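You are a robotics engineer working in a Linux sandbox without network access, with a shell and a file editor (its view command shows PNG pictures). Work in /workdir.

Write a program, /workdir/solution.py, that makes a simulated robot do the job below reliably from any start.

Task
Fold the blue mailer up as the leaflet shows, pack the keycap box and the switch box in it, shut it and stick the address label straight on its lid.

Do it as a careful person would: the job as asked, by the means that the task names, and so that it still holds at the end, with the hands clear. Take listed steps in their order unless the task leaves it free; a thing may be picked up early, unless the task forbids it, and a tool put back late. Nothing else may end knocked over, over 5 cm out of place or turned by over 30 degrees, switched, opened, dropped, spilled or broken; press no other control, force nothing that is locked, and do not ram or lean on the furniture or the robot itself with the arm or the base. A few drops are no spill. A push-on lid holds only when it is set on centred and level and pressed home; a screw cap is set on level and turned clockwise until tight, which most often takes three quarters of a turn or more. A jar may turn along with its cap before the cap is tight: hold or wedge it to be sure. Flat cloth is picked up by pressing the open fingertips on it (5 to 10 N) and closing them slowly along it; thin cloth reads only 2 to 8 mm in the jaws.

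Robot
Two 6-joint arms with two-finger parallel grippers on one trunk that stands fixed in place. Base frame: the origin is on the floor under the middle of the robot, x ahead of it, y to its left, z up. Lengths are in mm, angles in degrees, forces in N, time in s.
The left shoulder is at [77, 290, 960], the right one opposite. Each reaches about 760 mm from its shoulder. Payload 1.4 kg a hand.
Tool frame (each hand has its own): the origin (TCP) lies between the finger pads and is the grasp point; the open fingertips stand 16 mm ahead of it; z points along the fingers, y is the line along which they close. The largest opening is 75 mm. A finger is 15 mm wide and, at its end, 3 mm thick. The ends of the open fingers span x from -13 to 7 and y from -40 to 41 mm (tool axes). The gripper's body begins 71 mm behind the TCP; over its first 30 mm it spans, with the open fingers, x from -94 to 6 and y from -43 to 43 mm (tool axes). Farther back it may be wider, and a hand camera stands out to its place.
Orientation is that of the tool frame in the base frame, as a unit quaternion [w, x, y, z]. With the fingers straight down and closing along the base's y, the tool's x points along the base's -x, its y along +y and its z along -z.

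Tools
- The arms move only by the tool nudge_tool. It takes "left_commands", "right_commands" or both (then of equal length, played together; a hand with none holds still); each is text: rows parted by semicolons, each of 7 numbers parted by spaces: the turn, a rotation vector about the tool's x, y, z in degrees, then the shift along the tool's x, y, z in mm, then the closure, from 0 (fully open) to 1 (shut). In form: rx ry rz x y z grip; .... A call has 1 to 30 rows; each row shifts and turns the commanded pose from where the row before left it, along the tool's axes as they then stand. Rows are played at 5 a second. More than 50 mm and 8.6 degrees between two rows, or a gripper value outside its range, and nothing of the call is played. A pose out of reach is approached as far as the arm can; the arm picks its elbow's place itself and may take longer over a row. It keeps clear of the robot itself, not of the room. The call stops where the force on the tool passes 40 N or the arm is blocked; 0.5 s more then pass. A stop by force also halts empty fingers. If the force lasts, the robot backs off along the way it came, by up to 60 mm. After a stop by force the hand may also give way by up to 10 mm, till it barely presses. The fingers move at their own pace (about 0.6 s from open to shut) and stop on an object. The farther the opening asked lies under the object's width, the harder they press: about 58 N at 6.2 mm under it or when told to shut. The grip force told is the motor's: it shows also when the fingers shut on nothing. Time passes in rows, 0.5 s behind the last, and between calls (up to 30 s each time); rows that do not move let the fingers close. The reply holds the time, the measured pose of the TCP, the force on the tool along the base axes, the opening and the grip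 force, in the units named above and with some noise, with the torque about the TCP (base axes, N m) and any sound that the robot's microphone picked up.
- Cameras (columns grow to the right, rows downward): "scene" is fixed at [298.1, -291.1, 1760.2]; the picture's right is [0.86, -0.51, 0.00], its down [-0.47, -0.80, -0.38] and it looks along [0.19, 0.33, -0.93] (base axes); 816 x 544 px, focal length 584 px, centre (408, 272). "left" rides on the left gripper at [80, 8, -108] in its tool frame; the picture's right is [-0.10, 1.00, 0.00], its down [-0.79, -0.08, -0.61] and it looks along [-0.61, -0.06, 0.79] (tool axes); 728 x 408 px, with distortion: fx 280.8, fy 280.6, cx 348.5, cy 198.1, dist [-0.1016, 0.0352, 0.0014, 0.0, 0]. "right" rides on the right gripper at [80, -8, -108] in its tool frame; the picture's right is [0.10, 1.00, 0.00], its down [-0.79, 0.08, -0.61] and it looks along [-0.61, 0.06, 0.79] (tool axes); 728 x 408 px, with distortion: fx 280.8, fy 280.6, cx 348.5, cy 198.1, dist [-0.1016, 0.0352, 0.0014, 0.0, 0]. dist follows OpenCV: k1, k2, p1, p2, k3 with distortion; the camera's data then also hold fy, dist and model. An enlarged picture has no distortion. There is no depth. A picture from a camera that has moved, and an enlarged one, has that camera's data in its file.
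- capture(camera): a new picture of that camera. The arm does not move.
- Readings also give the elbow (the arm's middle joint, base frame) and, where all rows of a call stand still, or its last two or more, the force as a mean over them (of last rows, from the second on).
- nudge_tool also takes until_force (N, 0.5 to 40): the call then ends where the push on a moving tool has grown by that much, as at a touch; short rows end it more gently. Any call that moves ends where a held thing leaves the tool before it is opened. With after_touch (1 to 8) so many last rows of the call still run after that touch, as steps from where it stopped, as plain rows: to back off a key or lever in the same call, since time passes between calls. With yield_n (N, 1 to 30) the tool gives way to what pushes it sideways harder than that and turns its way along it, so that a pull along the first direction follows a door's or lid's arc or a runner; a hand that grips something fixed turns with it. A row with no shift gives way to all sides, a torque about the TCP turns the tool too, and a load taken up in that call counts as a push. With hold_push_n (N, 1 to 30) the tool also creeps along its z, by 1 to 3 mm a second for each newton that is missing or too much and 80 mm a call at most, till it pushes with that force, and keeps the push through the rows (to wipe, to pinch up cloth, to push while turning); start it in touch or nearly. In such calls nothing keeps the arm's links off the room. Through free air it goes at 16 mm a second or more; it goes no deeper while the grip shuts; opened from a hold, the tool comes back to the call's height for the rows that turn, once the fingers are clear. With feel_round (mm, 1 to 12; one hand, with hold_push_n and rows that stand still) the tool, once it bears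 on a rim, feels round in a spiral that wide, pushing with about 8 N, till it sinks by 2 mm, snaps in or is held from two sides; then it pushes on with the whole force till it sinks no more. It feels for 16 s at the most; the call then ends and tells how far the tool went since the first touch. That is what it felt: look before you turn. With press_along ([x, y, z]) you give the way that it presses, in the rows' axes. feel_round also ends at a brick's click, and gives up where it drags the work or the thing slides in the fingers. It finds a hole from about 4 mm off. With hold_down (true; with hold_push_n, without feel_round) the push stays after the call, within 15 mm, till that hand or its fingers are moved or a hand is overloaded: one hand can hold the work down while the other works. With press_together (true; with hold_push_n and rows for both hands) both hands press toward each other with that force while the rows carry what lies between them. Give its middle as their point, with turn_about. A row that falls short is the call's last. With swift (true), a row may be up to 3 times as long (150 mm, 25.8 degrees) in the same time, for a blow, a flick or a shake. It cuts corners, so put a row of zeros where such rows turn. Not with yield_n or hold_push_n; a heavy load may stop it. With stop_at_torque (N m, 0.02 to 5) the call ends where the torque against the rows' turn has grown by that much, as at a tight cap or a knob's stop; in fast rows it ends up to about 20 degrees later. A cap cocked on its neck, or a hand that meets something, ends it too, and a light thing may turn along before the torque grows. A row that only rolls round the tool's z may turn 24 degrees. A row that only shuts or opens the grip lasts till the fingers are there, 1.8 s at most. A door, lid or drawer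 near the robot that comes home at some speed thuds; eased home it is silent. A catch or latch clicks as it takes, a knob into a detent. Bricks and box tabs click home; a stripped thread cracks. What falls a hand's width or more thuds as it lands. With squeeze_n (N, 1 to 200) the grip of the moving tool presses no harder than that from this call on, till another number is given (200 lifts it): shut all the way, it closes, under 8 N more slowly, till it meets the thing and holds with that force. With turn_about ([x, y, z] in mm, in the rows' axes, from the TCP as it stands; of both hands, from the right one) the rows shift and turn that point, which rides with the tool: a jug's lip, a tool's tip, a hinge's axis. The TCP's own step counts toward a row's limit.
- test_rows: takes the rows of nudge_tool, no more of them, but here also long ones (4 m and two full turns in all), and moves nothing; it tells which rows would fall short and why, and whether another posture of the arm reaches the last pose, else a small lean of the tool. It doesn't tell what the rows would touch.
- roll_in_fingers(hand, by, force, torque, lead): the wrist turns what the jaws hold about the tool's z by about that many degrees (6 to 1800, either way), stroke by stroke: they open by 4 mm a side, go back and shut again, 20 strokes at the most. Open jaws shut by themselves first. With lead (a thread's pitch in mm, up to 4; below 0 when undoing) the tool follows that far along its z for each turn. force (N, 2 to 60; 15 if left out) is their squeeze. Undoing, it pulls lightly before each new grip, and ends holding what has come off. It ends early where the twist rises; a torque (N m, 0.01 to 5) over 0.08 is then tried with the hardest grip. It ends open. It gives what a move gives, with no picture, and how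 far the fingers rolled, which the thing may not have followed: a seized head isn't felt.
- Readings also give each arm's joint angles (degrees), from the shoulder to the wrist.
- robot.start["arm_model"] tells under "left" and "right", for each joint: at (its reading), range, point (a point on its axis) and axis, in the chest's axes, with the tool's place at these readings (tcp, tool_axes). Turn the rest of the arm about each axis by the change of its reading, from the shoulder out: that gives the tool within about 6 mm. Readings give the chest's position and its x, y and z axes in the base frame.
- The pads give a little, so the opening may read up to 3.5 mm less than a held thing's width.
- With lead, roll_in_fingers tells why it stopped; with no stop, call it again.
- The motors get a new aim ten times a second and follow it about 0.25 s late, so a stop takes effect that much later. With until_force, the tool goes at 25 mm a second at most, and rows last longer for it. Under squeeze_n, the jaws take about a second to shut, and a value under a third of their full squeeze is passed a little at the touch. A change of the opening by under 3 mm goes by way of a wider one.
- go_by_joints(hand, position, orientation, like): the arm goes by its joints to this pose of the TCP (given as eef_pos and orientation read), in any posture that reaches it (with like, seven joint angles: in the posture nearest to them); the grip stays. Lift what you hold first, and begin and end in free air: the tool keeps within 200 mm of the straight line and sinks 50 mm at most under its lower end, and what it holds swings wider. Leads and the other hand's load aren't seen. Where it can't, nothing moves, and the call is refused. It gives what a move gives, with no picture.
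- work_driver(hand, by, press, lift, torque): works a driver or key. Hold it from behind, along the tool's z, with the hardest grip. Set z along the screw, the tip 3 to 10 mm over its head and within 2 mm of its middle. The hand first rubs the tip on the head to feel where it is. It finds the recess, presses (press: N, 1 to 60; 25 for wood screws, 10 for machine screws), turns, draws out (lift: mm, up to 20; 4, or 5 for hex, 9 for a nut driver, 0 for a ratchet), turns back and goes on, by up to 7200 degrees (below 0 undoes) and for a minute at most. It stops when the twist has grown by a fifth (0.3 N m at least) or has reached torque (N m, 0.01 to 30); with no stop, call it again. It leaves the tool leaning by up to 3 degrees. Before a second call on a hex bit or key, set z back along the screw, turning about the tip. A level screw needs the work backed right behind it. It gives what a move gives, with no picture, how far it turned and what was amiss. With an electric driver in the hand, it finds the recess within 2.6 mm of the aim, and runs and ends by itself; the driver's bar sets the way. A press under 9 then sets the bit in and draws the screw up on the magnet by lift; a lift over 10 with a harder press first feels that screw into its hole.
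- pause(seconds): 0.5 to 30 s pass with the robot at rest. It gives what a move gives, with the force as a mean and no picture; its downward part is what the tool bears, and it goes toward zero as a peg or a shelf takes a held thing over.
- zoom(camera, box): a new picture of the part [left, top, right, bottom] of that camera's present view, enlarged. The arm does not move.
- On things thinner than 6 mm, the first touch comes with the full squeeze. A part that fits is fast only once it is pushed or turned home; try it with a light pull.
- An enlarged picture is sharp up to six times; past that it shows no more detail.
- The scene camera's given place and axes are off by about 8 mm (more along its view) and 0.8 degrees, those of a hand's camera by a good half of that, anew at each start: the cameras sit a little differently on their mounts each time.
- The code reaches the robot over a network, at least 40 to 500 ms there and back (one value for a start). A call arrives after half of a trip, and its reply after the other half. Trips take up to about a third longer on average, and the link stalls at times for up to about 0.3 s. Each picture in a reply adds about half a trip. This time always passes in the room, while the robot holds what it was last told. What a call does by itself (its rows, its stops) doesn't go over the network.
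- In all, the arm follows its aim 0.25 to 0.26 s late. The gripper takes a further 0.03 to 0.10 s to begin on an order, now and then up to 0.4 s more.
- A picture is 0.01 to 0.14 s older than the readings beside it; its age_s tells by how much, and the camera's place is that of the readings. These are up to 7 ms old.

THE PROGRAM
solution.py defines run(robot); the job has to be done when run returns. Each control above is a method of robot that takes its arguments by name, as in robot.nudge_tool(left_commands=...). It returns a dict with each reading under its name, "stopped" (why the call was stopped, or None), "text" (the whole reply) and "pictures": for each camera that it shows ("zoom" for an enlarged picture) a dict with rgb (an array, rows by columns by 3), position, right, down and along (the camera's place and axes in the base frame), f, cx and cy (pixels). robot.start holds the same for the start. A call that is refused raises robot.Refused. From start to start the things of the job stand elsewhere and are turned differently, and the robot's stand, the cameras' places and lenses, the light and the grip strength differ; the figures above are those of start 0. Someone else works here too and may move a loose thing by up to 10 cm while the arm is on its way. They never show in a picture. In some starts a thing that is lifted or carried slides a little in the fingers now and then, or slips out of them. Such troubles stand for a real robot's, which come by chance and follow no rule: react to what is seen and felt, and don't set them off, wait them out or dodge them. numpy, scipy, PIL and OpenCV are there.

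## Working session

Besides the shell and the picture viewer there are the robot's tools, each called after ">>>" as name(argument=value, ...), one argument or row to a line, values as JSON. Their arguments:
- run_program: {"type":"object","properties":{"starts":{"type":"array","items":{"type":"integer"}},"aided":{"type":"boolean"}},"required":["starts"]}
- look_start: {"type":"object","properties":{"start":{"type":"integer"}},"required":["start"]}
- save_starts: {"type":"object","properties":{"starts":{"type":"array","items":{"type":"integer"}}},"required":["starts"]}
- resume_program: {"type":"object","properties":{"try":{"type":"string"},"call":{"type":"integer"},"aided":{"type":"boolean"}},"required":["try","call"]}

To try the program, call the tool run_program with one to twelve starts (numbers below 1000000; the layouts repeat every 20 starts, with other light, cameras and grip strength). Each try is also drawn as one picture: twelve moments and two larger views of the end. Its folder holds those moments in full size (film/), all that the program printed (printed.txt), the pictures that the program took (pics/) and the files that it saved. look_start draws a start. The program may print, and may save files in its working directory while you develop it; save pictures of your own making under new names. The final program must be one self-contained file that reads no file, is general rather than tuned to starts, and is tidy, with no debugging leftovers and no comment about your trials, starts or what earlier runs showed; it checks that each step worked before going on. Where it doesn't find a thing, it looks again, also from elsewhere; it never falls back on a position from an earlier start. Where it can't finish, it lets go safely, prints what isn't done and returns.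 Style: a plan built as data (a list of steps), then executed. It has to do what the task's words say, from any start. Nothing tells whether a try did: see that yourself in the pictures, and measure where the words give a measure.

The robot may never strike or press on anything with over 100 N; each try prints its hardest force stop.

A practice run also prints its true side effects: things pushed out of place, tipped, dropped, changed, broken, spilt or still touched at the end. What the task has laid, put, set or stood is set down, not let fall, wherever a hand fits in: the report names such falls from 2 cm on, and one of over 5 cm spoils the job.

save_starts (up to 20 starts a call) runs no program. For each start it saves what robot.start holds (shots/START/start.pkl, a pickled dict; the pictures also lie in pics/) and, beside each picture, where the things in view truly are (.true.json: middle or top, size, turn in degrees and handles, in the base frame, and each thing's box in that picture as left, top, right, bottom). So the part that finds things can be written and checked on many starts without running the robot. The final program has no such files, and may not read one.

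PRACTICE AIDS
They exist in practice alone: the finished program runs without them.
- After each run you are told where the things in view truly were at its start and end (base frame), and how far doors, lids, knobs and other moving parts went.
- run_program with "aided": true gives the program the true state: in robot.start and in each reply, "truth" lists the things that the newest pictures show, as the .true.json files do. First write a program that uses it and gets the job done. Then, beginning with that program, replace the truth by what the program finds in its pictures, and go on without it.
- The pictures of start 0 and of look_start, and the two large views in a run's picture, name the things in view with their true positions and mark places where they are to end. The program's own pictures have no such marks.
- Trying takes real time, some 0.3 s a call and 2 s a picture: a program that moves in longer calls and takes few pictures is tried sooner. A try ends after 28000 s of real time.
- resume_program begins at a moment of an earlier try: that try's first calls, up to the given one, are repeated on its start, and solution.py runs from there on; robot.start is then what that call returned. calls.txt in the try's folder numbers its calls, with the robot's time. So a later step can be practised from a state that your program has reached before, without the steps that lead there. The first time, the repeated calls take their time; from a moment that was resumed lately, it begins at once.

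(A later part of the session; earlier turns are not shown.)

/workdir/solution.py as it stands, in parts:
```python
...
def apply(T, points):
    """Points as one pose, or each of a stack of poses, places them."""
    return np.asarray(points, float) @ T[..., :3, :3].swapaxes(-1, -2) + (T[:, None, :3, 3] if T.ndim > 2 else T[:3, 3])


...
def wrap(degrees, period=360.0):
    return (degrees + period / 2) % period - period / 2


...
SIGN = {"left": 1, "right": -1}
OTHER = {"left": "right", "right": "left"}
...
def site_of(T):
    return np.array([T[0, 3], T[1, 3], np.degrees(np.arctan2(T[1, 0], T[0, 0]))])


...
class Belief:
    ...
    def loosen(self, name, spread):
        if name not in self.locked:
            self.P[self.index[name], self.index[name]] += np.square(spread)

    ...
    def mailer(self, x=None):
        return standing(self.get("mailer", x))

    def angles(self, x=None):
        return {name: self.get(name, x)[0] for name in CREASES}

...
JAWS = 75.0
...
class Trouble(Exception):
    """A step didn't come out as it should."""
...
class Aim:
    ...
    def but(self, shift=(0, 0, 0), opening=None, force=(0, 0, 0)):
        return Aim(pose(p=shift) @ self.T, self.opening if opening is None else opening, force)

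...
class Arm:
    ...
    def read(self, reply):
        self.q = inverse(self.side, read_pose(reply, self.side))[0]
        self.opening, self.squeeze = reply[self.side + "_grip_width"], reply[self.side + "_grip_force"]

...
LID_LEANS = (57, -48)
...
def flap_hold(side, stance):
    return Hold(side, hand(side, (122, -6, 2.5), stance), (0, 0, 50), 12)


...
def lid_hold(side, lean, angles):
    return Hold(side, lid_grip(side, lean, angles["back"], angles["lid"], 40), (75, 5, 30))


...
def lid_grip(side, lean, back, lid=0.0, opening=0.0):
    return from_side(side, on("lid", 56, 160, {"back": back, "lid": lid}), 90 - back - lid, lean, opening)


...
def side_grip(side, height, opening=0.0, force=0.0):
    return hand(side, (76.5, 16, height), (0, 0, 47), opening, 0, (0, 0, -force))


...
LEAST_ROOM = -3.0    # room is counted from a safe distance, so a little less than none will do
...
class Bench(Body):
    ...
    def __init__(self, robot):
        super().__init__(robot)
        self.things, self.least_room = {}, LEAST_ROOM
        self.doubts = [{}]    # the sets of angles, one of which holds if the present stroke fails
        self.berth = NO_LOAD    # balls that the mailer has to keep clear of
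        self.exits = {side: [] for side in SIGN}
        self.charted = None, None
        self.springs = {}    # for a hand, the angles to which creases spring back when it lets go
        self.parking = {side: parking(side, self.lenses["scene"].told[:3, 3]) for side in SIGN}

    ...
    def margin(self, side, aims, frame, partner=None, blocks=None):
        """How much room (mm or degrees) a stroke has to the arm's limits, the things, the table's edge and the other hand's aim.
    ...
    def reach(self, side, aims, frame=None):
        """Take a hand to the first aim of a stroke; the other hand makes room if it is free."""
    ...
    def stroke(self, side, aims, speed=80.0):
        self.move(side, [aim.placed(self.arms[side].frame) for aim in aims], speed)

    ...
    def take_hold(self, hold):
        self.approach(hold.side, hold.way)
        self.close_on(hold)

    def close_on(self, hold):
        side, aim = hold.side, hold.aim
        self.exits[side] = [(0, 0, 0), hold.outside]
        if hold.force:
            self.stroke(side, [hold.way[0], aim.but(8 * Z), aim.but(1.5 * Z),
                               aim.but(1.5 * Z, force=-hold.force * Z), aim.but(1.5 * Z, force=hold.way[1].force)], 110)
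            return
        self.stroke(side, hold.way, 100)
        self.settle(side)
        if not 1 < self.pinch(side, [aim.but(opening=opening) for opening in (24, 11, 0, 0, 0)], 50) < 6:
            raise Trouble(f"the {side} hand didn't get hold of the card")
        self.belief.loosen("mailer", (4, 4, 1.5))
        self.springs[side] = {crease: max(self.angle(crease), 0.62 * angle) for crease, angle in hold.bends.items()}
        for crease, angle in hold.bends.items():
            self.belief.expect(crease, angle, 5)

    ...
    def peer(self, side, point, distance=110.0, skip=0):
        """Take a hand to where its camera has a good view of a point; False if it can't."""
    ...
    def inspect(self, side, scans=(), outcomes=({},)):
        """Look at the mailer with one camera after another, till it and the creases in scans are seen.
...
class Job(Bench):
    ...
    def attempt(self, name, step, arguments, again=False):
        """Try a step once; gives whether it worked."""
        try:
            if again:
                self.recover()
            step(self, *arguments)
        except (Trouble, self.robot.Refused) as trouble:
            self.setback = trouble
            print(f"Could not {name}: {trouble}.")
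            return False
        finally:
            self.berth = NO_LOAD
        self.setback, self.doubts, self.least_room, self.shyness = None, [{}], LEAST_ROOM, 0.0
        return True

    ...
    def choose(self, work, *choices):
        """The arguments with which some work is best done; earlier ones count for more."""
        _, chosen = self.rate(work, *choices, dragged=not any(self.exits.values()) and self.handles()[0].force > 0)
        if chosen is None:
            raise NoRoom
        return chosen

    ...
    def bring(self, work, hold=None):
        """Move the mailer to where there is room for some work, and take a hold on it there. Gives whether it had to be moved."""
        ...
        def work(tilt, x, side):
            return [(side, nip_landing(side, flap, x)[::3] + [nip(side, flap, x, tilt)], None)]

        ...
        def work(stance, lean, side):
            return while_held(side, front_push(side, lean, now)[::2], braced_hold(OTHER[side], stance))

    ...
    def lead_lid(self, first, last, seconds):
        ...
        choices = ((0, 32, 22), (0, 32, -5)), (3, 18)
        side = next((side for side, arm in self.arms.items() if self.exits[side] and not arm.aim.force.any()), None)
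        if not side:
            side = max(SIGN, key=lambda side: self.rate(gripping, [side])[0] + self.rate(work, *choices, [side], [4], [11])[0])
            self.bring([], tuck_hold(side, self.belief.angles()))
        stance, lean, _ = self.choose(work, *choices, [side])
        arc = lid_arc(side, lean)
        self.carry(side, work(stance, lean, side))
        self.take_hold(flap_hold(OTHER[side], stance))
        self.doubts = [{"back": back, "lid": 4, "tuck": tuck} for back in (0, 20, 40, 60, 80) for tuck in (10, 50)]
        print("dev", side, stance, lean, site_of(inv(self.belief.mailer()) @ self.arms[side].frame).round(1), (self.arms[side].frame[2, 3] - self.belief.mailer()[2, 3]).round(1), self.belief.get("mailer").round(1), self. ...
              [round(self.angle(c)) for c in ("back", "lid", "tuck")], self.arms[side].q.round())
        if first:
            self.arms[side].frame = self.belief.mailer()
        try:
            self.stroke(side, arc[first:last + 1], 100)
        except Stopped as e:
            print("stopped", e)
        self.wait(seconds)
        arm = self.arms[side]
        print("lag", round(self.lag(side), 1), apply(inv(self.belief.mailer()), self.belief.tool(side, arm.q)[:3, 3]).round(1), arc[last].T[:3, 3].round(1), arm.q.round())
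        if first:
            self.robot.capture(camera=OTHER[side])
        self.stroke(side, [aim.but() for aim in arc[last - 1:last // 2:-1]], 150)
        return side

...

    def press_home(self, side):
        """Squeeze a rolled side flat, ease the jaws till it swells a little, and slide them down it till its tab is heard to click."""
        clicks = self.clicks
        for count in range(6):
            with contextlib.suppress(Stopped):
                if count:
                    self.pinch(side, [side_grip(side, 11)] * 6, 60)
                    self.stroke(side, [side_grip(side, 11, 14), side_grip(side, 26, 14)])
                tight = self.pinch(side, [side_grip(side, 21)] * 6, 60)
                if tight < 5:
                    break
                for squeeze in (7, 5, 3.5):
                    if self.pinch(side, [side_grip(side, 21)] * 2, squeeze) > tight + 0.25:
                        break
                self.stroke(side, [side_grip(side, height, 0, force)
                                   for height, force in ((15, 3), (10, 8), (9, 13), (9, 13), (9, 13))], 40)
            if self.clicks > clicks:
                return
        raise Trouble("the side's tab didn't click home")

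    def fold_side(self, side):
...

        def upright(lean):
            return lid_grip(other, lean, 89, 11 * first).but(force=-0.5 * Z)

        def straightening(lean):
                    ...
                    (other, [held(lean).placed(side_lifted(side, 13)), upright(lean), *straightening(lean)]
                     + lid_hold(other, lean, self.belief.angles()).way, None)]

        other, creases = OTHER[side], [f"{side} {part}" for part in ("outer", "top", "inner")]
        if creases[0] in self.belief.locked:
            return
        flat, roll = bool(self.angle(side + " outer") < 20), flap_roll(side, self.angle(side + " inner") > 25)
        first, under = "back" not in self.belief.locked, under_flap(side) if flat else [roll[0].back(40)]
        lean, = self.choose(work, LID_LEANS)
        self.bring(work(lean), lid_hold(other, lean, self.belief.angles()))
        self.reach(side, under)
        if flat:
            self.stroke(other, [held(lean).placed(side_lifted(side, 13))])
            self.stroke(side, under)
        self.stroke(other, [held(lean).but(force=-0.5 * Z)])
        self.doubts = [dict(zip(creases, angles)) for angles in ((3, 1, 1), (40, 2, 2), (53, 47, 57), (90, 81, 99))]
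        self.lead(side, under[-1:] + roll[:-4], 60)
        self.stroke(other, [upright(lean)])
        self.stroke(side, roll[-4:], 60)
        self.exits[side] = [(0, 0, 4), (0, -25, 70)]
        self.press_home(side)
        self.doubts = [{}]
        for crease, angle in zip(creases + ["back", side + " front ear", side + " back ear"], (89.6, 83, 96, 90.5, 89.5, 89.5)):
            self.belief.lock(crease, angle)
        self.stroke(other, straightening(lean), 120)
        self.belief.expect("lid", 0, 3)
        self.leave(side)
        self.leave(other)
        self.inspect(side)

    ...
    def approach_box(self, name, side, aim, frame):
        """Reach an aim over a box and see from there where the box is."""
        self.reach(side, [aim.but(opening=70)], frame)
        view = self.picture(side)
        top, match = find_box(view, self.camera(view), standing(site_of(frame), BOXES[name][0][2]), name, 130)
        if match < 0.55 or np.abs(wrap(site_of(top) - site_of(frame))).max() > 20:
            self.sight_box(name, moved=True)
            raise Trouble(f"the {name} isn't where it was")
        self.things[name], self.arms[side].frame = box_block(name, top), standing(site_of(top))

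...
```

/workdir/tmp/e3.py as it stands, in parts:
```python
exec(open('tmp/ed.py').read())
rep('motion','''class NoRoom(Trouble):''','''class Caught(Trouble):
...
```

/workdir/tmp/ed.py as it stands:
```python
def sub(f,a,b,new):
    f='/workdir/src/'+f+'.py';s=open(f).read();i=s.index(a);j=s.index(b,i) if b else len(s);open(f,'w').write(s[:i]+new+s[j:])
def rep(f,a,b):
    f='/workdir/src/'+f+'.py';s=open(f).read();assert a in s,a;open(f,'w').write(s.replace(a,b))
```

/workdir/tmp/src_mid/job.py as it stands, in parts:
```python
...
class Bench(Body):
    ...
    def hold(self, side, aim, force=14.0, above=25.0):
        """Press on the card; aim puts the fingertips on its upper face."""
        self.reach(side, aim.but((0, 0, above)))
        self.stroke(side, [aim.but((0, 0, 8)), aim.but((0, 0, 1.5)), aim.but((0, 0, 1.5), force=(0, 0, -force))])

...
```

```bash
cd /workdir && sed -i 's/self.belief.tool(side, arm.q)\[:3, 3\]).round(1), arc/self.tool(side)[:3, 3]).round(1), arc/' solution.py && python3 -c "import solution" && cat src/motion.py && sed -n 1,141p src/belief.py | grep -v '^$' | head -140
```

```text
# ---------------------------------------------------------------- moving the arms

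STIFFNESS = np.radians([80, 80, 80, 10, 10, 10])    # N m per degree of lag
JAWS = 75.0
TIP = np.array([0.5, 0, 16.0])


def yielding(side, q, force):
    """How far the joints trail their aim while the fingertips put a force on the world."""
    T, at, along = forward(side, q)
    return (cross(along, T[..., :3, :] @ (*TIP, 1) - at) * force).sum(-1).T / 1000 / STIFFNESS


class Trouble(Exception):
    """A step didn't come out as it should."""


class Stopped(Trouble):
    """An arm didn't play all its rows."""


class Caught(Trouble):
    """A flap didn't give way to the fingertips."""


class NoRoom(Trouble):
    def __str__(self):
        return "there is no room on the table for this"


class Aim:
    """A true tool pose, the opening of the jaws and the force that the fingertips are to put on the world."""

    def __init__(self, T, opening=0.0, force=(0, 0, 0)):
        self.T, self.opening, self.force = T, opening, np.asarray(force, float)

    def toward(self, other, s):
        return Aim(blend(self.T, other.T, s), (1 - s) * self.opening + s * other.opening,
                   (1 - s) * self.force + s * other.force)

    def but(self, shift=(0, 0, 0), opening=None, force=(0, 0, 0)):
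        return Aim(pose(p=shift) @ self.T, self.opening if opening is None else opening, force)

    def back(self, distance):
        return Aim(self.T @ pose(p=(0, 0, -distance)), self.opening)

    def placed(self, frame):
        return Aim(frame @ self.T, self.opening, frame[:3, :3] @ self.force)


class Arm:
    """One arm: its last reading and aim, the pose that its motors were told, its load and that load's origin, and its frame."""

    def __init__(self, side, reply):
        self.side, self.load, self.origin, self.frame = side, NO_LOAD, None, np.eye(4)
        self.read(reply)
        self.aim = Aim(read_pose(reply, side), self.opening)
        self.halt(reply)

    def halt(self, reply):
        """After a stop, the motors are told to stay about where the arm is."""
        self.told, self.aim, self.unsure = read_pose(reply, self.side), self.aim.but(), True
        self.wanted, self.sense, self.trim = self.q, np.zeros(6), np.zeros(6)

    def read(self, reply):
        self.q = inverse(self.side, read_pose(reply, self.side))[0]
        self.opening, self.squeeze = reply[self.side + "_grip_width"], reply[self.side + "_grip_force"]

    def row(self, aim, q):
        """The next row, led ahead of the joint readings q by what friction and the aim's force will take."""
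        self.sense = np.clip(self.sense + (q - self.wanted) / 0.12, -1, 1)
        friction = np.array([0.25, 0.2, 0.5, 0.5, 0.53, 0.47]) + (0, 0.06, 0, 0, 0, 0) * np.abs(gravity_torque(self.side, q))
        lead = q + self.sense * friction + self.trim + yielding(self.side, q, aim.force)
        told = forward(self.side, np.clip(lead, JOINT_RANGE[:, 0] + (3, 3, 22, 3, 3, 3), JOINT_RANGE[:, 1] - 3))[0]
        step = inv(self.told) @ told
        self.told, self.aim, self.wanted = told, aim, q
        return [*rotvec(step[:3, :3]), *step[:3, 3], np.clip(1 - aim.opening / JAWS, 0, 1)]


class Body:
    """Both arms, moved along true poses."""

    def __init__(self, robot):
        self.robot, self.belief = robot, Belief()
        self.arms = {side: Arm(side, robot.start) for side in SIGN}
        self.lenses = {name: View(name, picture) for name, picture in robot.start["pictures"].items()}
        self.gains = {name: white_balance(lens) for name, lens in self.lenses.items()}
        self.mounts = {side: inv(self.arms[side].told) @ self.lenses[side].told for side in SIGN}
        self.clicks = 0
        self.shyness = 0.0    # the further room that the arms keep after one has met something

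    def tool(self, side):
        return self.belief.tool(side, self.arms[side].q)

    def lag(self, side):
        return np.linalg.norm(apply(self.tool(side), TIP) - apply(self.arms[side].aim.T, TIP))

    def take(self, reply):
        for arm in self.arms.values():
            arm.read(reply)
        self.clicks += "click" in reply["text"]

    def reset(self, side, T):
        """Go to a pose as it is read, which also makes the motors' aim known."""
        arm = self.arms[side]
        x, y, z, w = Rotation.from_matrix(T[:3, :3]).as_quat()
        self.take(self.robot.go_by_joints(hand=side, position=T[:3, 3].tolist(), orientation=[w, x, y, z]))
        arm.told, arm.wanted, arm.sense, arm.unsure = T, inverse(side, T)[0], np.zeros(6), False
        arm.aim = Aim(self.belief.tool(side, arm.wanted), arm.aim.opening)

    def steps(self, side, aims, speed, by_joints):
        """The aims and joint readings, one for each row, along a way."""
        arm, out = self.arms[side], []
        last = Aim(self.belief.tool(side, arm.wanted), arm.aim.opening, arm.aim.force)
        last_q = arm.wanted
        for aim in aims:
            q = self.belief.joints(side, aim.T)
            D = inv(last.T) @ aim.T
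            effort = max(np.linalg.norm(D[:3, 3]), 4 * np.linalg.norm(rotvec(D[:3, :3])), 4 * np.abs(q - last_q).max())
            count = int(max(effort / (0.2 * speed), np.linalg.norm(aim.force - last.force) / 5,
                            abs(aim.opening - last.opening) / min(25, 0.4 * speed))) + 1
            for s in np.arange(1, count + 1) / count:
                between = last.toward(aim, s)
                out.append((between, last_q + s * (q - last_q) if by_joints else self.belief.joints(side, between.T)))
            last, last_q = aim, q
        return out

    def play(self, side, steps, **options):
        """Send the rows. Card that folds between the jaws can end a call as if it had slipped; the rest is then sent anew."""
        arm = self.arms[side]
        while steps:
            rows = np.array([arm.row(*step) for step in steps[:30]])
            swift = np.linalg.norm(rows[:, :3], axis=1).max() > 8.5 or np.linalg.norm(rows[:, 3:6], axis=1).max() > 49
            text = "; ".join(" ".join(f"{v:.4f}" for v in row) for row in rows)
            reply = self.robot.nudge_tool(swift=bool(swift), **{side + "_commands": text}, **options)
            self.take(reply)
            why = reply["stopped"] or ("out of reach" if "short by" in reply["text"] else "")
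            self.shyness += 5 * ("would meet" in reply["text"] or "force" in why)
            if why:
                for halted in self.arms.values() if reply["stopped"] else [arm]:
                    halted.halt(reply)
                if "left the tool" not in why:
                    arm.aim = Aim(self.tool(side), arm.aim.opening)
                    raise Stopped(f"the {side} arm was stopped ({why})")
            row = re.search(r"row (\d+)", why)
            steps = steps[int(row.group(1)) if row else 30:]

    def move(self, side, aims, speed, by_joints=False):
        self.play(side, self.steps(side, aims, speed, by_joints))

    def balls(self, side, aim=None):
        aim = aim or self.arms[side].aim
        return arm_balls(side, inverse(side, aim.T)[0], aim.opening, self.arms[side].load)

    def travel(self, side, aim, blocks, speed=300.0):
        """Take a hand to an aim through free air, round the blocks and the other arm."""
        arm, now, other = self.arms[side], self.arms[side].aim, self.balls(OTHER[side])
        room = max(inverse(side, T)[1] for T in (aim.T, forward(side, self.belief.joints(side, aim.T))[0]))
        if room < -2 or clearance(self.balls(side, aim), [TABLE] + TRUNK, other) < 0:
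            raise Trouble(f"the {side} hand can't get there")
        trunk = [Block(block.T, block.size + 2 * (16 + self.shyness)) for block in TRUNK]
        way = route(side, inverse(side, now.T)[0], inverse(side, aim.T)[0], {now.opening, aim.opening},
                    arm.load, [TABLE] + trunk + blocks, other + (0, 0, 0, 6 + self.shyness))
        if way is None:
            raise Trouble(f"there is no clear way for the {side} hand")
        stops = [Aim(forward(side, q)[0], aim.opening) for q in way[:-1] for _ in range(2)]
        self.move(side, stops + [aim], speed, by_joints=True)
        if arm.unsure:
            self.reset(side, arm.told)
            self.move(side, [aim], speed)
        self.belief.loosen(side + " offset", 0.07)

    def settle(self, side, within=1.0):
        """Take out what friction has left between a free hand and its aim."""
        arm = self.arms[side]
        q = self.belief.joints(side, arm.aim.T)
        for _ in range(3):
            if self.lag(side) < within:
                break
            short = np.sign(q - arm.q) == np.sign(arm.sense)
            arm.trim = np.clip(np.where(short, arm.trim + (q - arm.q), 0), -1, 1)
            arm.wanted = arm.q
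            self.play(side, [(arm.aim, q)])
        arm.trim = np.zeros(6)

    def picture(self, name, points=None, margin=0.0):
        """A new picture in which the arms are marked; with points, enlarged to hold them and a margin."""
        if points is None:
            picture = self.robot.capture(camera=name)["pictures"][name]
        else:
            lens = self.lenses[name]
            camera = self.camera(lens) if name == "scene" else self.tool(name) @ self.mounts[name]
            points = np.concatenate([np.add(points, shift) for shift in np.r_[np.eye(3), -np.eye(3)] * margin])
            pixels = lens.project(apply(inv(camera), points))
            half = lens.size / 2 * np.clip((np.ptp(pixels, axis=0) / lens.size).max(), 1 / 6, 1)
            middle = np.clip((pixels.min(0) + pixels.max(0)) / 2, half, lens.size - half)
            box = [int(round(v)) for v in (*(middle - half), *(middle + half))]
            picture = self.robot.zoom(camera=name, box=box)["pictures"]["zoom"]
        view = View(name, picture, None if name == "scene" else self.arms[name].q, self.gains[name])
        for side, arm in self.arms.items():
            balls = shading_balls(side, inverse(side, self.tool(side))[0], arm.opening)
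            view.cover(apply(inv(self.camera(view)), balls[:, :3]), balls[:, 3])
        return view

    def camera(self, view):
        return self.belief.camera(view)()

    def see_fingertips(self, side):
        """Learn how the hand's camera sits from where it sees the open fingertips, with the blank behind them."""
        arm, mount = self.arms[side], self.mounts[side]
        frame = [(x, y, z) for x, z in ((20, 25), (-5, -15)) for y in (-58, 58)]
        view = self.picture(side, apply(self.tool(side), frame))
        tips = np.array([(5.6, s * (arm.opening / 2 + 1.0), 15.7) for s in (-1, 1)])
        guesses, behind = (view.project(apply(inv(mount), tips - (0, 0, back))) for back in (0, 20))
        found = [find_fingertip(view, guess, unit(guess - root)) for guess, root in zip(guesses, behind)]

        def miss(x):
            return (view.project(apply(inv(mount @ twist(self.belief.get(side + " mount", x))), tips)) - found).ravel()

        return all(tip is not None for tip in found) and self.belief.observe(miss, 0.15 * view.focal[0] / 150)

    def wait(self, seconds):
        self.take(self.robot.pause(seconds=seconds))
# ---------------------------------------------------------------- what is known of the robot and the mailer
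LINK_MASSES = (1.2, 0.9, 0.45, 0.4, 0.6)
def gravity_torque(side, q):
    T, at, along = forward(side, q)
    places = np.array([(at[1] + at[2]) / 2, (at[2] + at[3]) / 2, (at[3] + at[4]) / 2, at[4], apply(T, (-44, 0, -90))])
    moments = cross(places - at[:, None], np.outer(LINK_MASSES, -9.81e-3 * Z)) @ along[..., None]
    return np.triu(moments[..., 0], -1).sum(1)
USUAL_TORQUE = gravity_torque("left", (30, 30, 90, 50, 90, 0))
class Belief:
    """A Kalman filter over the errors of the arms and cameras, the mailer's place and its creases' angles."""
    def __init__(self):
        blocks = {"scene": ([0] * 6, [9, 9, 12, 0.8, 0.8, 0.8]), "mailer": ([0] * 3, [30, 30, 6])}
        blocks.update({name: ([0], [0.05]) for name in CREASES})
        for side in SIGN:
            blocks[side + " offset"] = ([0] * 6, [1.5, 1.5, 1.5, 2, 2, 2])
            blocks[side + " sag"] = ([0, 0.05, 0.25, 0.2, 0, 0], [0.01, 0.1, 0.2, 0.5, 0.5, 0.01])
            blocks[side + " base"] = ([0] * 6, [7, 7, 5, 0.6, 0.6, 0.1])
            blocks[side + " mount"] = ([0] * 6, [3, 3, 4.5, 0.35, 0.35, 0.35])
        ends = np.cumsum([len(mean) for mean, _ in blocks.values()])
        self.index = {name: np.arange(end - len(blocks[name][0]), end) for name, end in zip(blocks, ends)}
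        self.x = np.concatenate([mean for mean, _ in blocks.values()]).astype(float)
        self.P = np.diag(np.concatenate([spread for _, spread in blocks.values()]) ** 2)
        self.locked, self.fit = set(), None
    def get(self, name, x=None):
        return (self.x if x is None else x)[self.index[name]]
    def expect(self, name, mean, spread):
        """Forget what was known of a block and put this guess in its place."""
        i = self.index[name]
        self.x[i] = mean
        self.P[i, :] = self.P[:, i] = 0
        self.P[i, i] = np.square(spread)
    def supposing(self, angles):
        """A copy in which some creases have about these angles."""
        other = copy.deepcopy(self)
        for crease, angle in angles.items():
            other.expect(crease, angle, 7)
        return other
    def lock(self, crease, angle):
        self.expect(crease, angle, 0.05)
        self.locked.add(crease)
    def loosen(self, name, spread):
        if name not in self.locked:
            self.P[self.index[name], self.index[name]] += np.square(spread)
    def spread(self, name):
        return np.sqrt(self.P[self.index[name], self.index[name]])
    def mailer(self, x=None):
        return standing(self.get("mailer", x))
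    def angles(self, x=None):
        return {name: self.get(name, x)[0] for name in CREASES}
    def base(self, side, x=None):
        foot = pose(p=FOOT[side])
        return foot @ twist(self.get(side + " base", x)) @ inv(foot)
    def bend(self, side, torque, x=None):
        return self.get(side + " offset", x) + self.get(side + " sag", x) * torque
    def tool(self, side, q, x=None, torque=None):
        """The true tool pose at the joint readings q."""
        torque = gravity_torque(side, q) if torque is None else torque
        return self.base(side, x) @ forward(side, q + self.bend(side, torque, x))[0]
    def joints(self, side, T):
        """The joint readings at which the tool truly is at T."""
        q = inverse(side, inv(self.base(side)) @ T)[0]
        return q - self.bend(side, gravity_torque(side, q))
    def camera(self, view):
        """A function from the state to the true pose of the camera that took a picture."""
        name, q = view.name, view.q
        if name == "scene":
            return lambda x=None: view.told @ twist(self.get("scene", x))
        mount, torque = inv(forward(name, q)[0]) @ view.told, gravity_torque(name, q)
        return lambda x=None: self.tool(name, q, x, torque) @ mount @ twist(self.get(name + " mount", x))
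    def jacobian(self, measure):
        here = measure(self.x)
        return np.stack([(measure(self.x + 0.01 * e) - here) / 0.01 for e in np.eye(len(self.x))], 1)
    def observe(self, miss, noise):
        """Take in that miss(state) is zero but for noise; False if that is too unlikely."""
        H, off = self.jacobian(miss), miss(self.x)
        sureness = np.linalg.inv(H @ self.P @ H.T + np.eye(len(H)) * noise ** 2)
        if off @ sureness @ off > 16:
            return False
        gain = self.P @ H.T @ sureness
        self.x, self.P = self.x - gain @ off, self.P - gain @ H @ self.P
        return True
    def see_mailer(self, view):
        """Fit the mailer to a picture. The fit is taken in, and True is given, if enough of its edges were found."""
        camera = self.camera(view)
        T = inv(camera()) @ self.mailer()
        loose = [crease for crease in CREASES if self.spread(crease) > 0.3]
        creases = np.array([self.index[crease][0] for crease in loose], int)
        def measure(x):
            D = inv(T) @ inv(camera(x)) @ self.mailer(x)
            return np.r_[D[:3, 3], rotvec(D[:3, :3]), (x - self.x)[creases]]
        H = self.jacobian(measure)
        play = [0.2] * 3 + [0.1] * 3 if view.name == "scene" else [0.8] * 3 + [0.2] * 3
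        S = H @ self.P @ H.T + np.diag(np.square(play + [0.02] * len(loose)))
        L, angles = np.linalg.cholesky(S), self.angles()
        def model(u):
            y = L @ u
            return T @ twist(y), {**angles, **dict(zip(loose, self.x[creases] + y[6:]))}
        doubt = 2.5 * np.sqrt(np.diag(S)).max() * view.focal[0] / np.linalg.norm(T[:3, 3])
        reaches = [reach for reach in (60, 36, 22, 14) if reach < 1.5 * doubt] + [8, 5, 3]
        fits = [fit_outline(view, model, np.zeros(len(S)), reaches)]
        if fits[0][2].score < 0.8 * fits[0][2].found:
            shifts = H[:, self.index["mailer"]] @ [(9, -9, 0, 0), (0, 0, 9, -9), (0, 0, 0, 0)]
            fits += [fit_outline(view, model, start, reaches) for start in np.linalg.solve(L, shifts).T]
        u, cov, self.fit = max(fits, key=lambda fit: fit[2].score - fit[0] @ fit[0] / 2)
        if not self.fit.good:
            return False
        gain = self.P @ H.T @ np.linalg.inv(S)
        self.x = self.x + gain @ L @ u
        self.P = self.P - gain @ (S - L @ cov @ L.T) @ gain.T
        self.P = (self.P + self.P.T) / 2
        return True
```

>>> run_program(
  starts=[106,119,146,147],
)

```text
start 106: the program crashed; ended at 408 s after 187 calls; force stops 0; side effects: none; picture: runs/137_start106/film.png
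truly, at the start (base frame, mm): blue mailer middle [301.0, 111.0, 741.0], turned -69.0 degrees; keycap box middle [584.0, 268.0, 748.0], turned 54.0 degrees; blue mailer inside top [305.0, 112.0, 743.0], turned -69.0 degrees; switch box middle [441.0, -108.0, 748.0], turned -34.0 degrees; address label middle [535.0, -73.0, 815.0], turned -88.0 degrees; blue mailer left back ear middle [337.0, 231.0, 741.0], turned to 0.0 degrees (shut 90.0, open 0.0); blue mailer left outer wall middle [261.0, 212.0, 741.0], turned to -0.0 degrees (shut 90.0, open 0.0); blue mailer left wall top middle [250.0, 242.0, 741.0], turned to -0.0 degrees (shut 90.0, open 0.0); blue mailer back wall middle [375.0, 140.0, 741.0], turned to -0.0 degrees (shut 90.0, open 0.0); blue mailer left lid wing middle [414.0, 251.0, 741.0], turned to 0.0 degrees (shut 90.0, open 0.0); blue mailer left inner wall middle [238.0, 271.0, 741.0], turned to -0.0 degrees (shut 90.0, open 0.0); blue mailer lid middle [447.0, 168.0, 741.0], turned to -0.0 degrees (shut 90.0, open 0.0); blue mailer left front ear middle [193.0, 175.0, 741.0], turned to -0.0 degrees (shut 90.0, open 0.0); blue mailer front wall middle [228.0, 82.0, 741.0], turned to 0.0 degrees (shut 90.0, open 0.0); blue mailer tuck flap middle [515.0, 194.0, 741.0], turned to -0.0 degrees (shut 90.0, open 0.0); blue mailer right back ear middle [409.0, 47.0, 741.0], turned to 0.0 degrees (shut 90.0, open 0.0)
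truly, at the end (base frame, mm): blue mailer middle [389.0, 157.0, 742.0], turned -88.0 degrees; keycap box middle [584.0, 268.0, 748.0], turned 54.0 degrees; blue mailer inside top [393.0, 157.0, 743.0], turned -88.0 degrees; switch box middle [441.0, -108.0, 748.0], turned -34.0 degrees; address label middle [535.0, -73.0, 815.0], turned -88.0 degrees; blue mailer tuck flap middle [444.0, 159.0, 920.0], turned to 7.0 degrees (shut 90.0, open 0.0); blue mailer right front ear middle [336.0, 56.0, 768.0], turned to -10.5 degrees (shut 90.0, open 0.0); blue mailer right wall top middle [394.0, 16.0, 742.0], turned to 1.2 degrees (shut 90.0, open 0.0); blue mailer right outer wall middle [393.0, 48.0, 741.0], turned to 0.0 degrees (shut 90.0, open 0.0); blue mailer right inner wall middle [396.0, -15.0, 743.0], turned to 1.3 degrees (shut 90.0, open 0.0); blue mailer right back ear middle [448.0, 60.0, 768.0], turned to -1.1 degrees (shut 90.0, open 0.0); blue mailer right lid wing middle [451.0, 70.0, 847.0], turned to 0.3 degrees (shut 90.0, open 0.0); blue mailer lid middle [448.0, 159.0, 847.0], turned to 9.7 degrees (shut 90.0, open 0.0); blue mailer front wall middle [336.0, 155.0, 770.0], turned to 85.6 degrees (shut 90.0, open 0.0); blue mailer left lid wing middle [443.0, 249.0, 847.0], turned to 1.4 degrees (shut 90.0, open 0.0); blue mailer back wall middle [444.0, 159.0, 770.0], turned to 80.9 degrees (shut 90.0, open 0.0)
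truly, parts that move: blue mailer left back ear turns from 90 (shut) to 0 (open) degrees: 0 at the start, 0 to 1.3 on the way, 1.3 at the end; blue mailer left outer wall turns from 90 (shut) to 0 (open) degrees: -0 at the start, -0 to 2.6 on the way, 2.6 at the end; blue mailer left wall top turns from 90 (shut) to 0 (open) degrees: -0 at the start, -0.1 to -0 on the way, -0 at the end; blue mailer back wall turns from 90 (shut) to 0 (open) degrees: -0 at the start, -0.1 to 137.7 on the way, 80.9 at the end; blue mailer left lid wing turns from 90 (shut) to 0 (open) degrees: 0 at the start, 0 to 1.4 on the way, 1.4 at the end; blue mailer left inner wall turns from 90 (shut) to 0 (open) degrees: -0 at the start, -0 to -0 on the way, 0 at the end; blue mailer lid turns from 90 (shut) to 0 (open) degrees: -0 at the start, -0.2 to 21.7 on the way, 9.7 at the end; blue mailer left front ear turns from 90 (shut) to 0 (open) degrees: -0 at the start, -26.3 to -0 on the way, -10.4 at the end
dev left (0, 32, -5) 18 [-1.2 -1.8  0.6] 0.0 [289.8 101.3 -69.3] True [0, 0, 90] [ 23.  56.  71.  49.  88. -49.]
lag 9.8 [ 11.5   6.5 170.3] [ 20.5   3.4 171.2] [ 52.   1. 121.  34. 104. -24.]
dev left (0, 32, 22) 3 [-2.   8.9  0.5] 0.0 [399.4 159.4 -91.7] False [57, 2, 47] [ 21.  33.  84.  39.  80. -73.]
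lag 12.0 [  34.5 -103.    93.2] [ 24.7 -98.5  95.5] [ 59.   3. 149.  -3. 119. -45.]
{'back': 82, 'lid': 7, 'tuck': 12}
Traceback (most recent call last):
  File "solution.py", line 2650, in run
    raise RuntimeError("end of the partial test")
RuntimeError: end of the partial test

start 119: the program crashed; ended at 557 s after 235 calls; force stops 0; side effects: none; picture: runs/137_start119/film.png
truly, at the start (base frame, mm): blue mailer middle [313.0, 106.0, 741.0], turned -77.0 degrees; keycap box middle [495.0, 354.0, 748.0], turned -173.0 degrees; blue mailer inside top [317.0, 107.0, 743.0], turned -77.0 degrees; switch box middle [224.0, -182.0, 748.0], turned 13.0 degrees; address label middle [410.0, -171.0, 815.0], turned -92.0 degrees; blue mailer right front ear middle [259.0, -8.0, 741.0], turned to -0.0 degrees (shut 90.0, open 0.0); blue mailer left back ear middle [367.0, 220.0, 741.0], turned to 0.0 degrees (shut 90.0, open 0.0); blue mailer left outer wall middle [289.0, 212.0, 741.0], turned to -0.0 degrees (shut 90.0, open 0.0); blue mailer left wall top middle [282.0, 243.0, 741.0], turned to -0.0 degrees (shut 90.0, open 0.0); blue mailer right wall top middle [344.0, -31.0, 741.0], turned to -0.0 degrees (shut 90.0, open 0.0); blue mailer right outer wall middle [337.0, 0.0, 741.0], turned to -0.0 degrees (shut 90.0, open 0.0); blue mailer right inner wall middle [351.0, -61.0, 741.0], turned to -0.0 degrees (shut 90.0, open 0.0); blue mailer left inner wall middle [275.0, 274.0, 741.0], turned to -0.0 degrees (shut 90.0, open 0.0); blue mailer back wall middle [390.0, 124.0, 741.0], turned to -0.0 degrees (shut 90.0, open 0.0); blue mailer left lid wing middle [446.0, 228.0, 741.0], turned to 0.0 degrees (shut 90.0, open 0.0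); blue mailer left front ear middle [215.0, 185.0, 741.0], turned to -0.0 degrees (shut 90.0, open 0.0)
truly, at the end (base frame, mm): blue mailer middle [395.0, 137.0, 742.0], turned -84.0 degrees; keycap box middle [495.0, 354.0, 748.0], turned -173.0 degrees; blue mailer inside top [399.0, 137.0, 743.0], turned -84.0 degrees; switch box middle [224.0, -182.0, 748.0], turned 13.0 degrees; address label middle [410.0, -171.0, 815.0], turned -92.0 degrees; blue mailer right front ear middle [348.0, 33.0, 768.0], turned to -11.6 degrees (shut 90.0, open 0.0); blue mailer right wall top middle [409.0, -3.0, 742.0], turned to 0.6 degrees (shut 90.0, open 0.0); blue mailer right outer wall middle [406.0, 28.0, 741.0], turned to -0.0 degrees (shut 90.0, open 0.0); blue mailer tuck flap middle [458.0, 143.0, 920.0], turned to 10.4 degrees (shut 90.0, open 0.0); blue mailer right inner wall middle [413.0, -34.0, 742.0], turned to 0.0 degrees (shut 90.0, open 0.0); blue mailer right back ear middle [460.0, 44.0, 768.0], turned to -1.0 degrees (shut 90.0, open 0.0); blue mailer right lid wing middle [467.0, 54.0, 847.0], turned to 0.4 degrees (shut 90.0, open 0.0); blue mailer lid middle [457.0, 143.0, 847.0], turned to 5.3 degrees (shut 90.0, open 0.0); blue mailer front wall middle [342.0, 131.0, 769.0], turned to 83.9 degrees (shut 90.0, open 0.0); blue mailer left lid wing middle [448.0, 232.0, 847.0], turned to 0.7 degrees (shut 90.0, open 0.0); blue mailer back wall middle [450.0, 142.0, 770.0], turned to 80.9 degrees (shut 90.0, open 0.0)
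truly, parts that move: blue mailer right front ear turns from 90 (shut) to 0 (open) degrees: -0 at the start, -27.9 to -0 on the way, -11.6 at the end; blue mailer left back ear turns from 90 (shut) to 0 (open) degrees: 0 at the start, 0 to 0.4 on the way, 0.4 at the end; blue mailer left outer wall turns from 90 (shut) to 0 (open) degrees: -0 at the start, -0 to 0.4 on the way, -0 at the end; blue mailer left wall top turns from 90 (shut) to 0 (open) degrees: -0 at the start, -0.1 to -0 on the way, 0 at the end; blue mailer right wall top turns from 90 (shut) to 0 (open) degrees: -0 at the start, -0.1 to 0.6 on the way, 0.6 at the end; blue mailer right outer wall turns from 90 (shut) to 0 (open) degrees: -0 at the start, -0.1 to 0.8 on the way, -0 at the end; blue mailer right inner wall turns from 90 (shut) to 0 (open) degrees: -0 at the start, -0 to -0 on the way, 0 at the end; blue mailer left inner wall turns from 90 (shut) to 0 (open) degrees: -0 at the start, -0 to -0 on the way, 0 at the end
dev left (0, 32, -5) 3 [ 2.1 -1.   0.6] -0.0 [272.  162.9 -76.3] True [0, 0, 90] [ 20.  52.  78.  47.  88. -57.]
lag 2.4 [ 25.6   3.9 172.5] [ 24.7   3.2 171.8] [ 50.   1. 120.  47. 107. -28.]
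dev left (0, 32, 22) 3 [-0.1  6.   0.4] -0.0 [388.2 142.3 -83.7] True [58, 0, 47] [ 28.  40.  71.  51.  98. -57.]
lag 4.3 [ 24.4 -97.1  99.4] [ 24.7 -98.5  95.5] [ 63.  12. 137.   9. 127. -30.]
{'back': 81, 'lid': 4, 'tuck': 12}
Traceback (most recent call last):
  File "solution.py", line 2650, in run
    raise RuntimeError("end of the partial test")
RuntimeError: end of the partial test

start 146: the program crashed; ended at 403 s after 195 calls; force stops 0; side effects: none; picture: runs/137_start146/film.png
truly, at the start (base frame, mm): blue mailer middle [301.0, 111.0, 741.0], turned -69.0 degrees; keycap box middle [584.0, 268.0, 748.0], turned 54.0 degrees; blue mailer inside top [305.0, 112.0, 743.0], turned -69.0 degrees; switch box middle [441.0, -108.0, 748.0], turned -34.0 degrees; address label middle [535.0, -74.0, 815.0], turned -88.0 degrees; blue mailer left back ear middle [337.0, 231.0, 741.0], turned to 0.0 degrees (shut 90.0, open 0.0); blue mailer left outer wall middle [261.0, 212.0, 741.0], turned to -0.0 degrees (shut 90.0, open 0.0); blue mailer left wall top middle [250.0, 242.0, 741.0], turned to -0.0 degrees (shut 90.0, open 0.0); blue mailer left inner wall middle [239.0, 271.0, 741.0], turned to -0.0 degrees (shut 90.0, open 0.0); blue mailer left lid wing middle [414.0, 251.0, 741.0], turned to 0.0 degrees (shut 90.0, open 0.0); blue mailer back wall middle [375.0, 139.0, 741.0], turned to -0.0 degrees (shut 90.0, open 0.0); blue mailer left front ear middle [193.0, 175.0, 741.0], turned to -0.0 degrees (shut 90.0, open 0.0); blue mailer lid middle [447.0, 168.0, 741.0], turned to -0.0 degrees (shut 90.0, open 0.0); processor middle [495.0, -415.0, 757.0], turned -90.0 degrees; processor rest middle [495.0, -415.0, 747.0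], turned -90.0 degrees; blue mailer front wall middle [228.0, 82.0, 741.0], turned to 0.0 degrees (shut 90.0, open 0.0)
truly, at the end (base frame, mm): blue mailer middle [396.0, 160.0, 742.0], turned -88.0 degrees; keycap box middle [584.0, 268.0, 748.0], turned 54.0 degrees; blue mailer inside top [400.0, 160.0, 743.0], turned -88.0 degrees; switch box middle [441.0, -108.0, 748.0], turned -34.0 degrees; address label middle [535.0, -74.0, 815.0], turned -88.0 degrees; blue mailer right front ear middle [343.0, 60.0, 768.0], turned to -7.8 degrees (shut 90.0, open 0.0); blue mailer right wall top middle [401.0, 20.0, 742.0], turned to 0.8 degrees (shut 90.0, open 0.0); blue mailer right outer wall middle [399.0, 51.0, 742.0], turned to -0.0 degrees (shut 90.0, open 0.0); blue mailer tuck flap middle [465.0, 163.0, 919.0], turned to 13.8 degrees (shut 90.0, open 0.0); blue mailer right inner wall middle [402.0, -11.0, 742.0], turned to -0.0 degrees (shut 90.0, open 0.0); blue mailer right back ear middle [454.0, 63.0, 768.0], turned to -1.1 degrees (shut 90.0, open 0.0); blue mailer right lid wing middle [464.0, 73.0, 847.0], turned to 0.4 degrees (shut 90.0, open 0.0); blue mailer lid middle [461.0, 163.0, 846.0], turned to 1.4 degrees (shut 90.0, open 0.0); blue mailer front wall middle [342.0, 158.0, 770.0], turned to 84.3 degrees (shut 90.0, open 0.0); blue mailer left lid wing middle [458.0, 252.0, 847.0], turned to 0.5 degrees (shut 90.0, open 0.0); blue mailer back wall middle [451.0, 162.0, 770.0], turned to 81.0 degrees (shut 90.0, open 0.0)
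truly, parts that move: blue mailer left back ear turns from 90 (shut) to 0 (open) degrees: 0 at the start, 0 to 0.2 on the way, 0.2 at the end; blue mailer left outer wall turns from 90 (shut) to 0 (open) degrees: -0 at the start, -0 to 0.3 on the way, 0 at the end; blue mailer left wall top turns from 90 (shut) to 0 (open) degrees: -0 at the start, -0 to -0 on the way, -0 at the end; blue mailer left inner wall turns from 90 (shut) to 0 (open) degrees: -0 at the start, -0 to -0 on the way, -0 at the end; blue mailer left lid wing turns from 90 (shut) to 0 (open) degrees: 0 at the start, 0 to 0.6 on the way, 0.5 at the end; blue mailer back wall turns from 90 (shut) to 0 (open) degrees: -0 at the start, -0.1 to 139.1 on the way, 81 at the end; blue mailer left front ear turns from 90 (shut) to 0 (open) degrees: -0 at the start, -22.3 to 0.2 on the way, -7.8 at the end; blue mailer lid turns from 90 (shut) to 0 (open) degrees: -0 at the start, -0.1 to 14.6 on the way, 1.4 at the end
dev left (0, 32, 22) 3 [-0.2 -6.4  0. ] 0.0 [297.   86.7 -65.5] True [0, 0, 89] [ 24.  56.  71.  48.  89. -45.]
lag 3.9 [ 25.9   0.2 171.7] [ 24.7   3.2 171.8] [ 56.  19.  99.  54. 108. -14.]
dev left (0, 32, 22) 3 [ 1.7  3.6 -0.2] 0.0 [400.1 161.3 -87.9] True [59, -1, 47] [ 27.  37.  76.  48.  96. -65.]
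lag 7.0 [ 27.  -94.6 100.3] [ 24.7 -98.5  95.5] [ 60.   5. 147.  -0. 124. -40.]
{'back': 81, 'lid': 3, 'tuck': 12}
Traceback (most recent call last):
  File "solution.py", line 2650, in run
    raise RuntimeError("end of the partial test")
RuntimeError: end of the partial test

start 147: the program crashed; ended at 344 s after 189 calls; force stops 0; side effects: none; picture: runs/137_start147/film.png
truly, at the start (base frame, mm): blue mailer middle [344.0, 116.0, 741.0], turned -94.0 degrees; keycap box middle [550.0, 369.0, 748.0], turned 58.0 degrees; blue mailer inside top [348.0, 115.0, 743.0], turned -94.0 degrees; switch box middle [297.0, -141.0, 748.0], turned 44.0 degrees; address label middle [437.0, -98.0, 815.0], turned -118.0 degrees; blue mailer left wall top middle [353.0, 256.0, 741.0], turned to -0.0 degrees (shut 90.0, open 0.0); processor middle [445.0, -465.0, 757.0], turned -90.0 degrees; blue mailer left outer wall middle [351.0, 224.0, 741.0], turned to -0.0 degrees (shut 90.0, open 0.0); blue mailer left front ear middle [273.0, 219.0, 741.0], turned to -0.0 degrees (shut 90.0, open 0.0); blue mailer left inner wall middle [355.0, 287.0, 741.0], turned to -0.0 degrees (shut 90.0, open 0.0); chip heat sink middle [445.0, -395.0, 748.0], turned -90.0 degrees; blue mailer left back ear middle [428.0, 209.0, 741.0], turned to 0.0 degrees (shut 90.0, open 0.0); blue mailer front wall middle [266.0, 121.0, 741.0], turned to 0.0 degrees (shut 90.0, open 0.0); blue mailer back wall middle [423.0, 111.0, 741.0], turned to -0.0 degrees (shut 90.0, open 0.0); blue mailer left lid wing middle [506.0, 195.0, 741.0], turned to 0.0 degrees (shut 90.0, open 0.0); red plug middle [293.0, 464.0, 748.0], turned 90.0 degrees
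truly, at the end (base frame, mm): blue mailer middle [398.0, 216.0, 742.0], turned -74.0 degrees; keycap box middle [550.0, 369.0, 748.0], turned 58.0 degrees; blue mailer inside top [402.0, 217.0, 743.0], turned -74.0 degrees; switch box middle [297.0, -141.0, 748.0], turned 44.0 degrees; address label middle [437.0, -98.0, 815.0], turned -118.0 degrees; blue mailer right wall top middle [438.0, 80.0, 742.0], turned to 0.7 degrees (shut 90.0, open 0.0); blue mailer right front ear middle [370.0, 105.0, 768.0], turned to -11.5 degrees (shut 90.0, open 0.0); blue mailer right outer wall middle [429.0, 111.0, 741.0], turned to -0.0 degrees (shut 90.0, open 0.0); blue mailer tuck flap middle [460.0, 234.0, 920.0], turned to 6.6 degrees (shut 90.0, open 0.0); blue mailer right inner wall middle [446.0, 51.0, 742.0], turned to 0.0 degrees (shut 90.0, open 0.0); blue mailer right back ear middle [479.0, 136.0, 768.0], turned to -1.4 degrees (shut 90.0, open 0.0); blue mailer right lid wing middle [484.0, 147.0, 847.0], turned to 0.3 degrees (shut 90.0, open 0.0); blue mailer lid middle [459.0, 233.0, 847.0], turned to 5.7 degrees (shut 90.0, open 0.0); blue mailer front wall middle [347.0, 201.0, 769.0], turned to 83.8 degrees (shut 90.0, open 0.0); blue mailer left lid wing middle [434.0, 319.0, 847.0], turned to 0.2 degrees (shut 90.0, open 0.0); blue mailer back wall middle [451.0, 231.0, 770.0], turned to 80.7 degrees (shut 90.0, open 0.0)
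truly, parts that move: blue mailer left wall top turns from 90 (shut) to 0 (open) degrees: -0 at the start, -0 to -0 on the way, 0 at the end; blue mailer left outer wall turns from 90 (shut) to 0 (open) degrees: -0 at the start, -0 to 0.3 on the way, 0 at the end; blue mailer left front ear turns from 90 (shut) to 0 (open) degrees: -0 at the start, -27.9 to -0 on the way, -11.5 at the end; blue mailer left inner wall turns from 90 (shut) to 0 (open) degrees: -0 at the start, -0 to -0 on the way, 0 at the end; blue mailer left back ear turns from 90 (shut) to 0 (open) degrees: 0 at the start, 0 to 0.3 on the way, 0.3 at the end; blue mailer front wall turns from 90 (shut) to 0 (open) degrees: 0 at the start, 0 to 146.8 on the way, 83.8 at the end; blue mailer back wall turns from 90 (shut) to 0 (open) degrees: -0 at the start, -0.1 to 138.4 on the way, 80.7 at the end; blue mailer left lid wing turns from 90 (shut) to 0 (open) degrees: 0 at the start, 0 to 0.2 on the way, 0.2 at the end
dev left (0, 32, 22) 3 [-0.4  3.7 -0.1] -0.0 [316.6 188.6 -73. ] True [0, 0, 89] [ 12.  60.  63.  55.  84. -61.]
lag 3.5 [ 25.    9.6 173.2] [ 24.7   3.2 171.8] [ 37.   4. 117.  44. 100. -38.]
dev left (0, 32, 22) 3 [-0.3  7.4  0.3] -0.0 [391.4 219.1 -73.4] True [57, 2, 48] [ 15.  34.  81.  47.  93. -60.]
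lag 3.4 [ 25.7 -97.6  98.5] [ 24.7 -98.5  95.5] [ 52.   7. 143.   9. 122. -30.]
{'back': 86, 'lid': 1, 'tuck': 12}
Traceback (most recent call last):
  File "solution.py", line 2650, in run
    raise RuntimeError("end of the partial test")
RuntimeError: end of the partial test
```

```bash
cd /workdir && cp sol_v10.py solution.py && cat > tmp/e11.py <<'E'
exec(open('tmp/ed.py').read())
rep('job','''        self.take_hold(flap_hold(OTHER[side], stance))
''','''        self.take_hold(flap_hold(OTHER[side], stance))
        if first:
            self.arms[side].frame = self.belief.mailer()
''')
rep('job','''        if match < 0.55 or np.abs(wrap(site_of(top) - site_of(frame))).max() > 20:
''','''        least, farthest = (0.33, 35) if self.setback else (0.55, 20)
        if match < least or np.abs(wrap(site_of(top) - site_of(frame))).max() > farthest:
''')
rep('job','''    def press_home(self, side):
        """Squeeze a rolled side flat, ease the jaws till it swells a little, and slide them down it till its tab is heard to click."""
        clicks = self.clicks
        for count in range(6):
''','''    def press_home(self, side, leanings):
        """Squeeze a rolled side flat, ease the jaws till it swells a little, and slide them down it till its tab is heard to click.

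        leanings: aims with which the other hand draws the back wall farther up for the last presses, lest its ear prop the side.
        """
        clicks = self.clicks
        for count, leaning in enumerate([None] * (6 - len(leanings)) + leanings):
''')
rep('job','''                    self.stroke(side, [side_grip(side, 11, 14), side_grip(side, 26, 14)])
''','''                    self.stroke(side, [side_grip(side, 11, 14), side_grip(side, 26, 14)])
                if leaning:
                    self.stroke(OTHER[side], [leaning])
''')
rep('job','''        def upright(lean):
            return lid_grip(other, lean, 89, 11 * first).but(force=-0.5 * Z)
''','''        def upright(lean, lid=11):
            return lid_grip(other, lean, 89, lid * first).but(force=-0.5 * Z)

        def leanings(lean):
            aims = [upright(lean, lid) for lid in (17, 23, 29, 29)] * first
            return [aim for aim in aims if self.margin(other, [aim], self.belief.mailer(), side_grip(side, 21)) > 3 * LEAST_ROOM]
''')
rep('job','''        self.press_home(side)
''','''        self.doubts += [{**self.doubts[2], "back": 70, "lid": lid} for lid in (8, 20)] * first
        self.press_home(side, leanings(lean))
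''')
rep('job','''        lean, = self.choose(work, LID_LEANS)
        self.bring(work(lean), lid_hold(other, lean, self.belief.angles()))
        self.reach(side, under)
''','''        if self.gape:
            self.belief.loosen("lid", 8)
            self.peer(other, apply(self.belief.mailer(), (0, 0, 70)))
            self.inspect(other, ["back"] * first)
        lean, = self.choose(work, LID_LEANS)
        self.bring(work(lean), lid_hold(other, lean, self.belief.angles()))
        self.reach(side, under)
''')
rep('job','''        self.setback, self.doubts, self.least_room, self.shyness = None, [{}], LEAST_ROOM, 0.0
''','''        self.setback, self.doubts, self.least_room, self.shyness, self.gape = None, [{}], LEAST_ROOM, 0.0, 0.0
''')
rep('bench','''        self.exits = {side: [] for side in SIGN}
''','''        self.gape = 0.0    # how much wider the jaws open after they have missed the card
        self.exits = {side: [] for side in SIGN}
''')
rep('bench','''        self.stroke(side, hold.way, 100)
''','''        self.stroke(side, [stop.but(opening=min(stop.opening + self.gape, JAWS)) for stop in hold.way], 100)
''')
rep('bench','''            raise Trouble(f"the {side} hand didn't get hold of the card")
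''','''            self.gape += 15
            raise Trouble(f"the {side} hand didn't get hold of the card")
''')
E
python3 tmp/e11.py && (for f in $(cat src/ORDER); do cat src/$f; done) > solution.py && python3 -c "import solution" && diff sol_v10.py solution.py | grep -c '^[<>]'; awk 'length>140' solution.py; cat dry; grep -n "click\|CAUGHT\|grip_width" tmp/dry*.py dry*.py 2>/dev/null | head -20
```

```text
37
#!/bin/bash
cd /workdir; for s in "$@"; do echo $s; done | OMP_NUM_THREADS=1 OPENBLAS_NUM_THREADS=1 xargs -P 2 -I{} sh -c 'python3 tmp/dry.py {} > tmp/dry_{}.txt 2>&1'; for s in "$@"; do cat tmp/dry_$s.txt; done | cut -c1-${W:-220}
tmp/dry.py:17:    self.clicks+=fr.f_code.co_name=='press_home'
tmp/dry.py:101:            j.setback=Caught() if os.environ.get('CAUGHT','@') in name else None;j.shyness=0;j.least_room=float(os.environ.get('LR',LEAST_ROOM))
tmp/dry.py:108:        if os.environ.get('V') or os.environ.get('CAUGHT') and name[-3:] in(' in','lid') and PLAN.index((name,f,args))>15 or any(l[0] in'!T' or int(l.split(':')[1])<6 for l in log): out.append(f'  {name.replace("the ","")}: '+' '.join(dict.fromkeys(log)).replace(':99',''))
```

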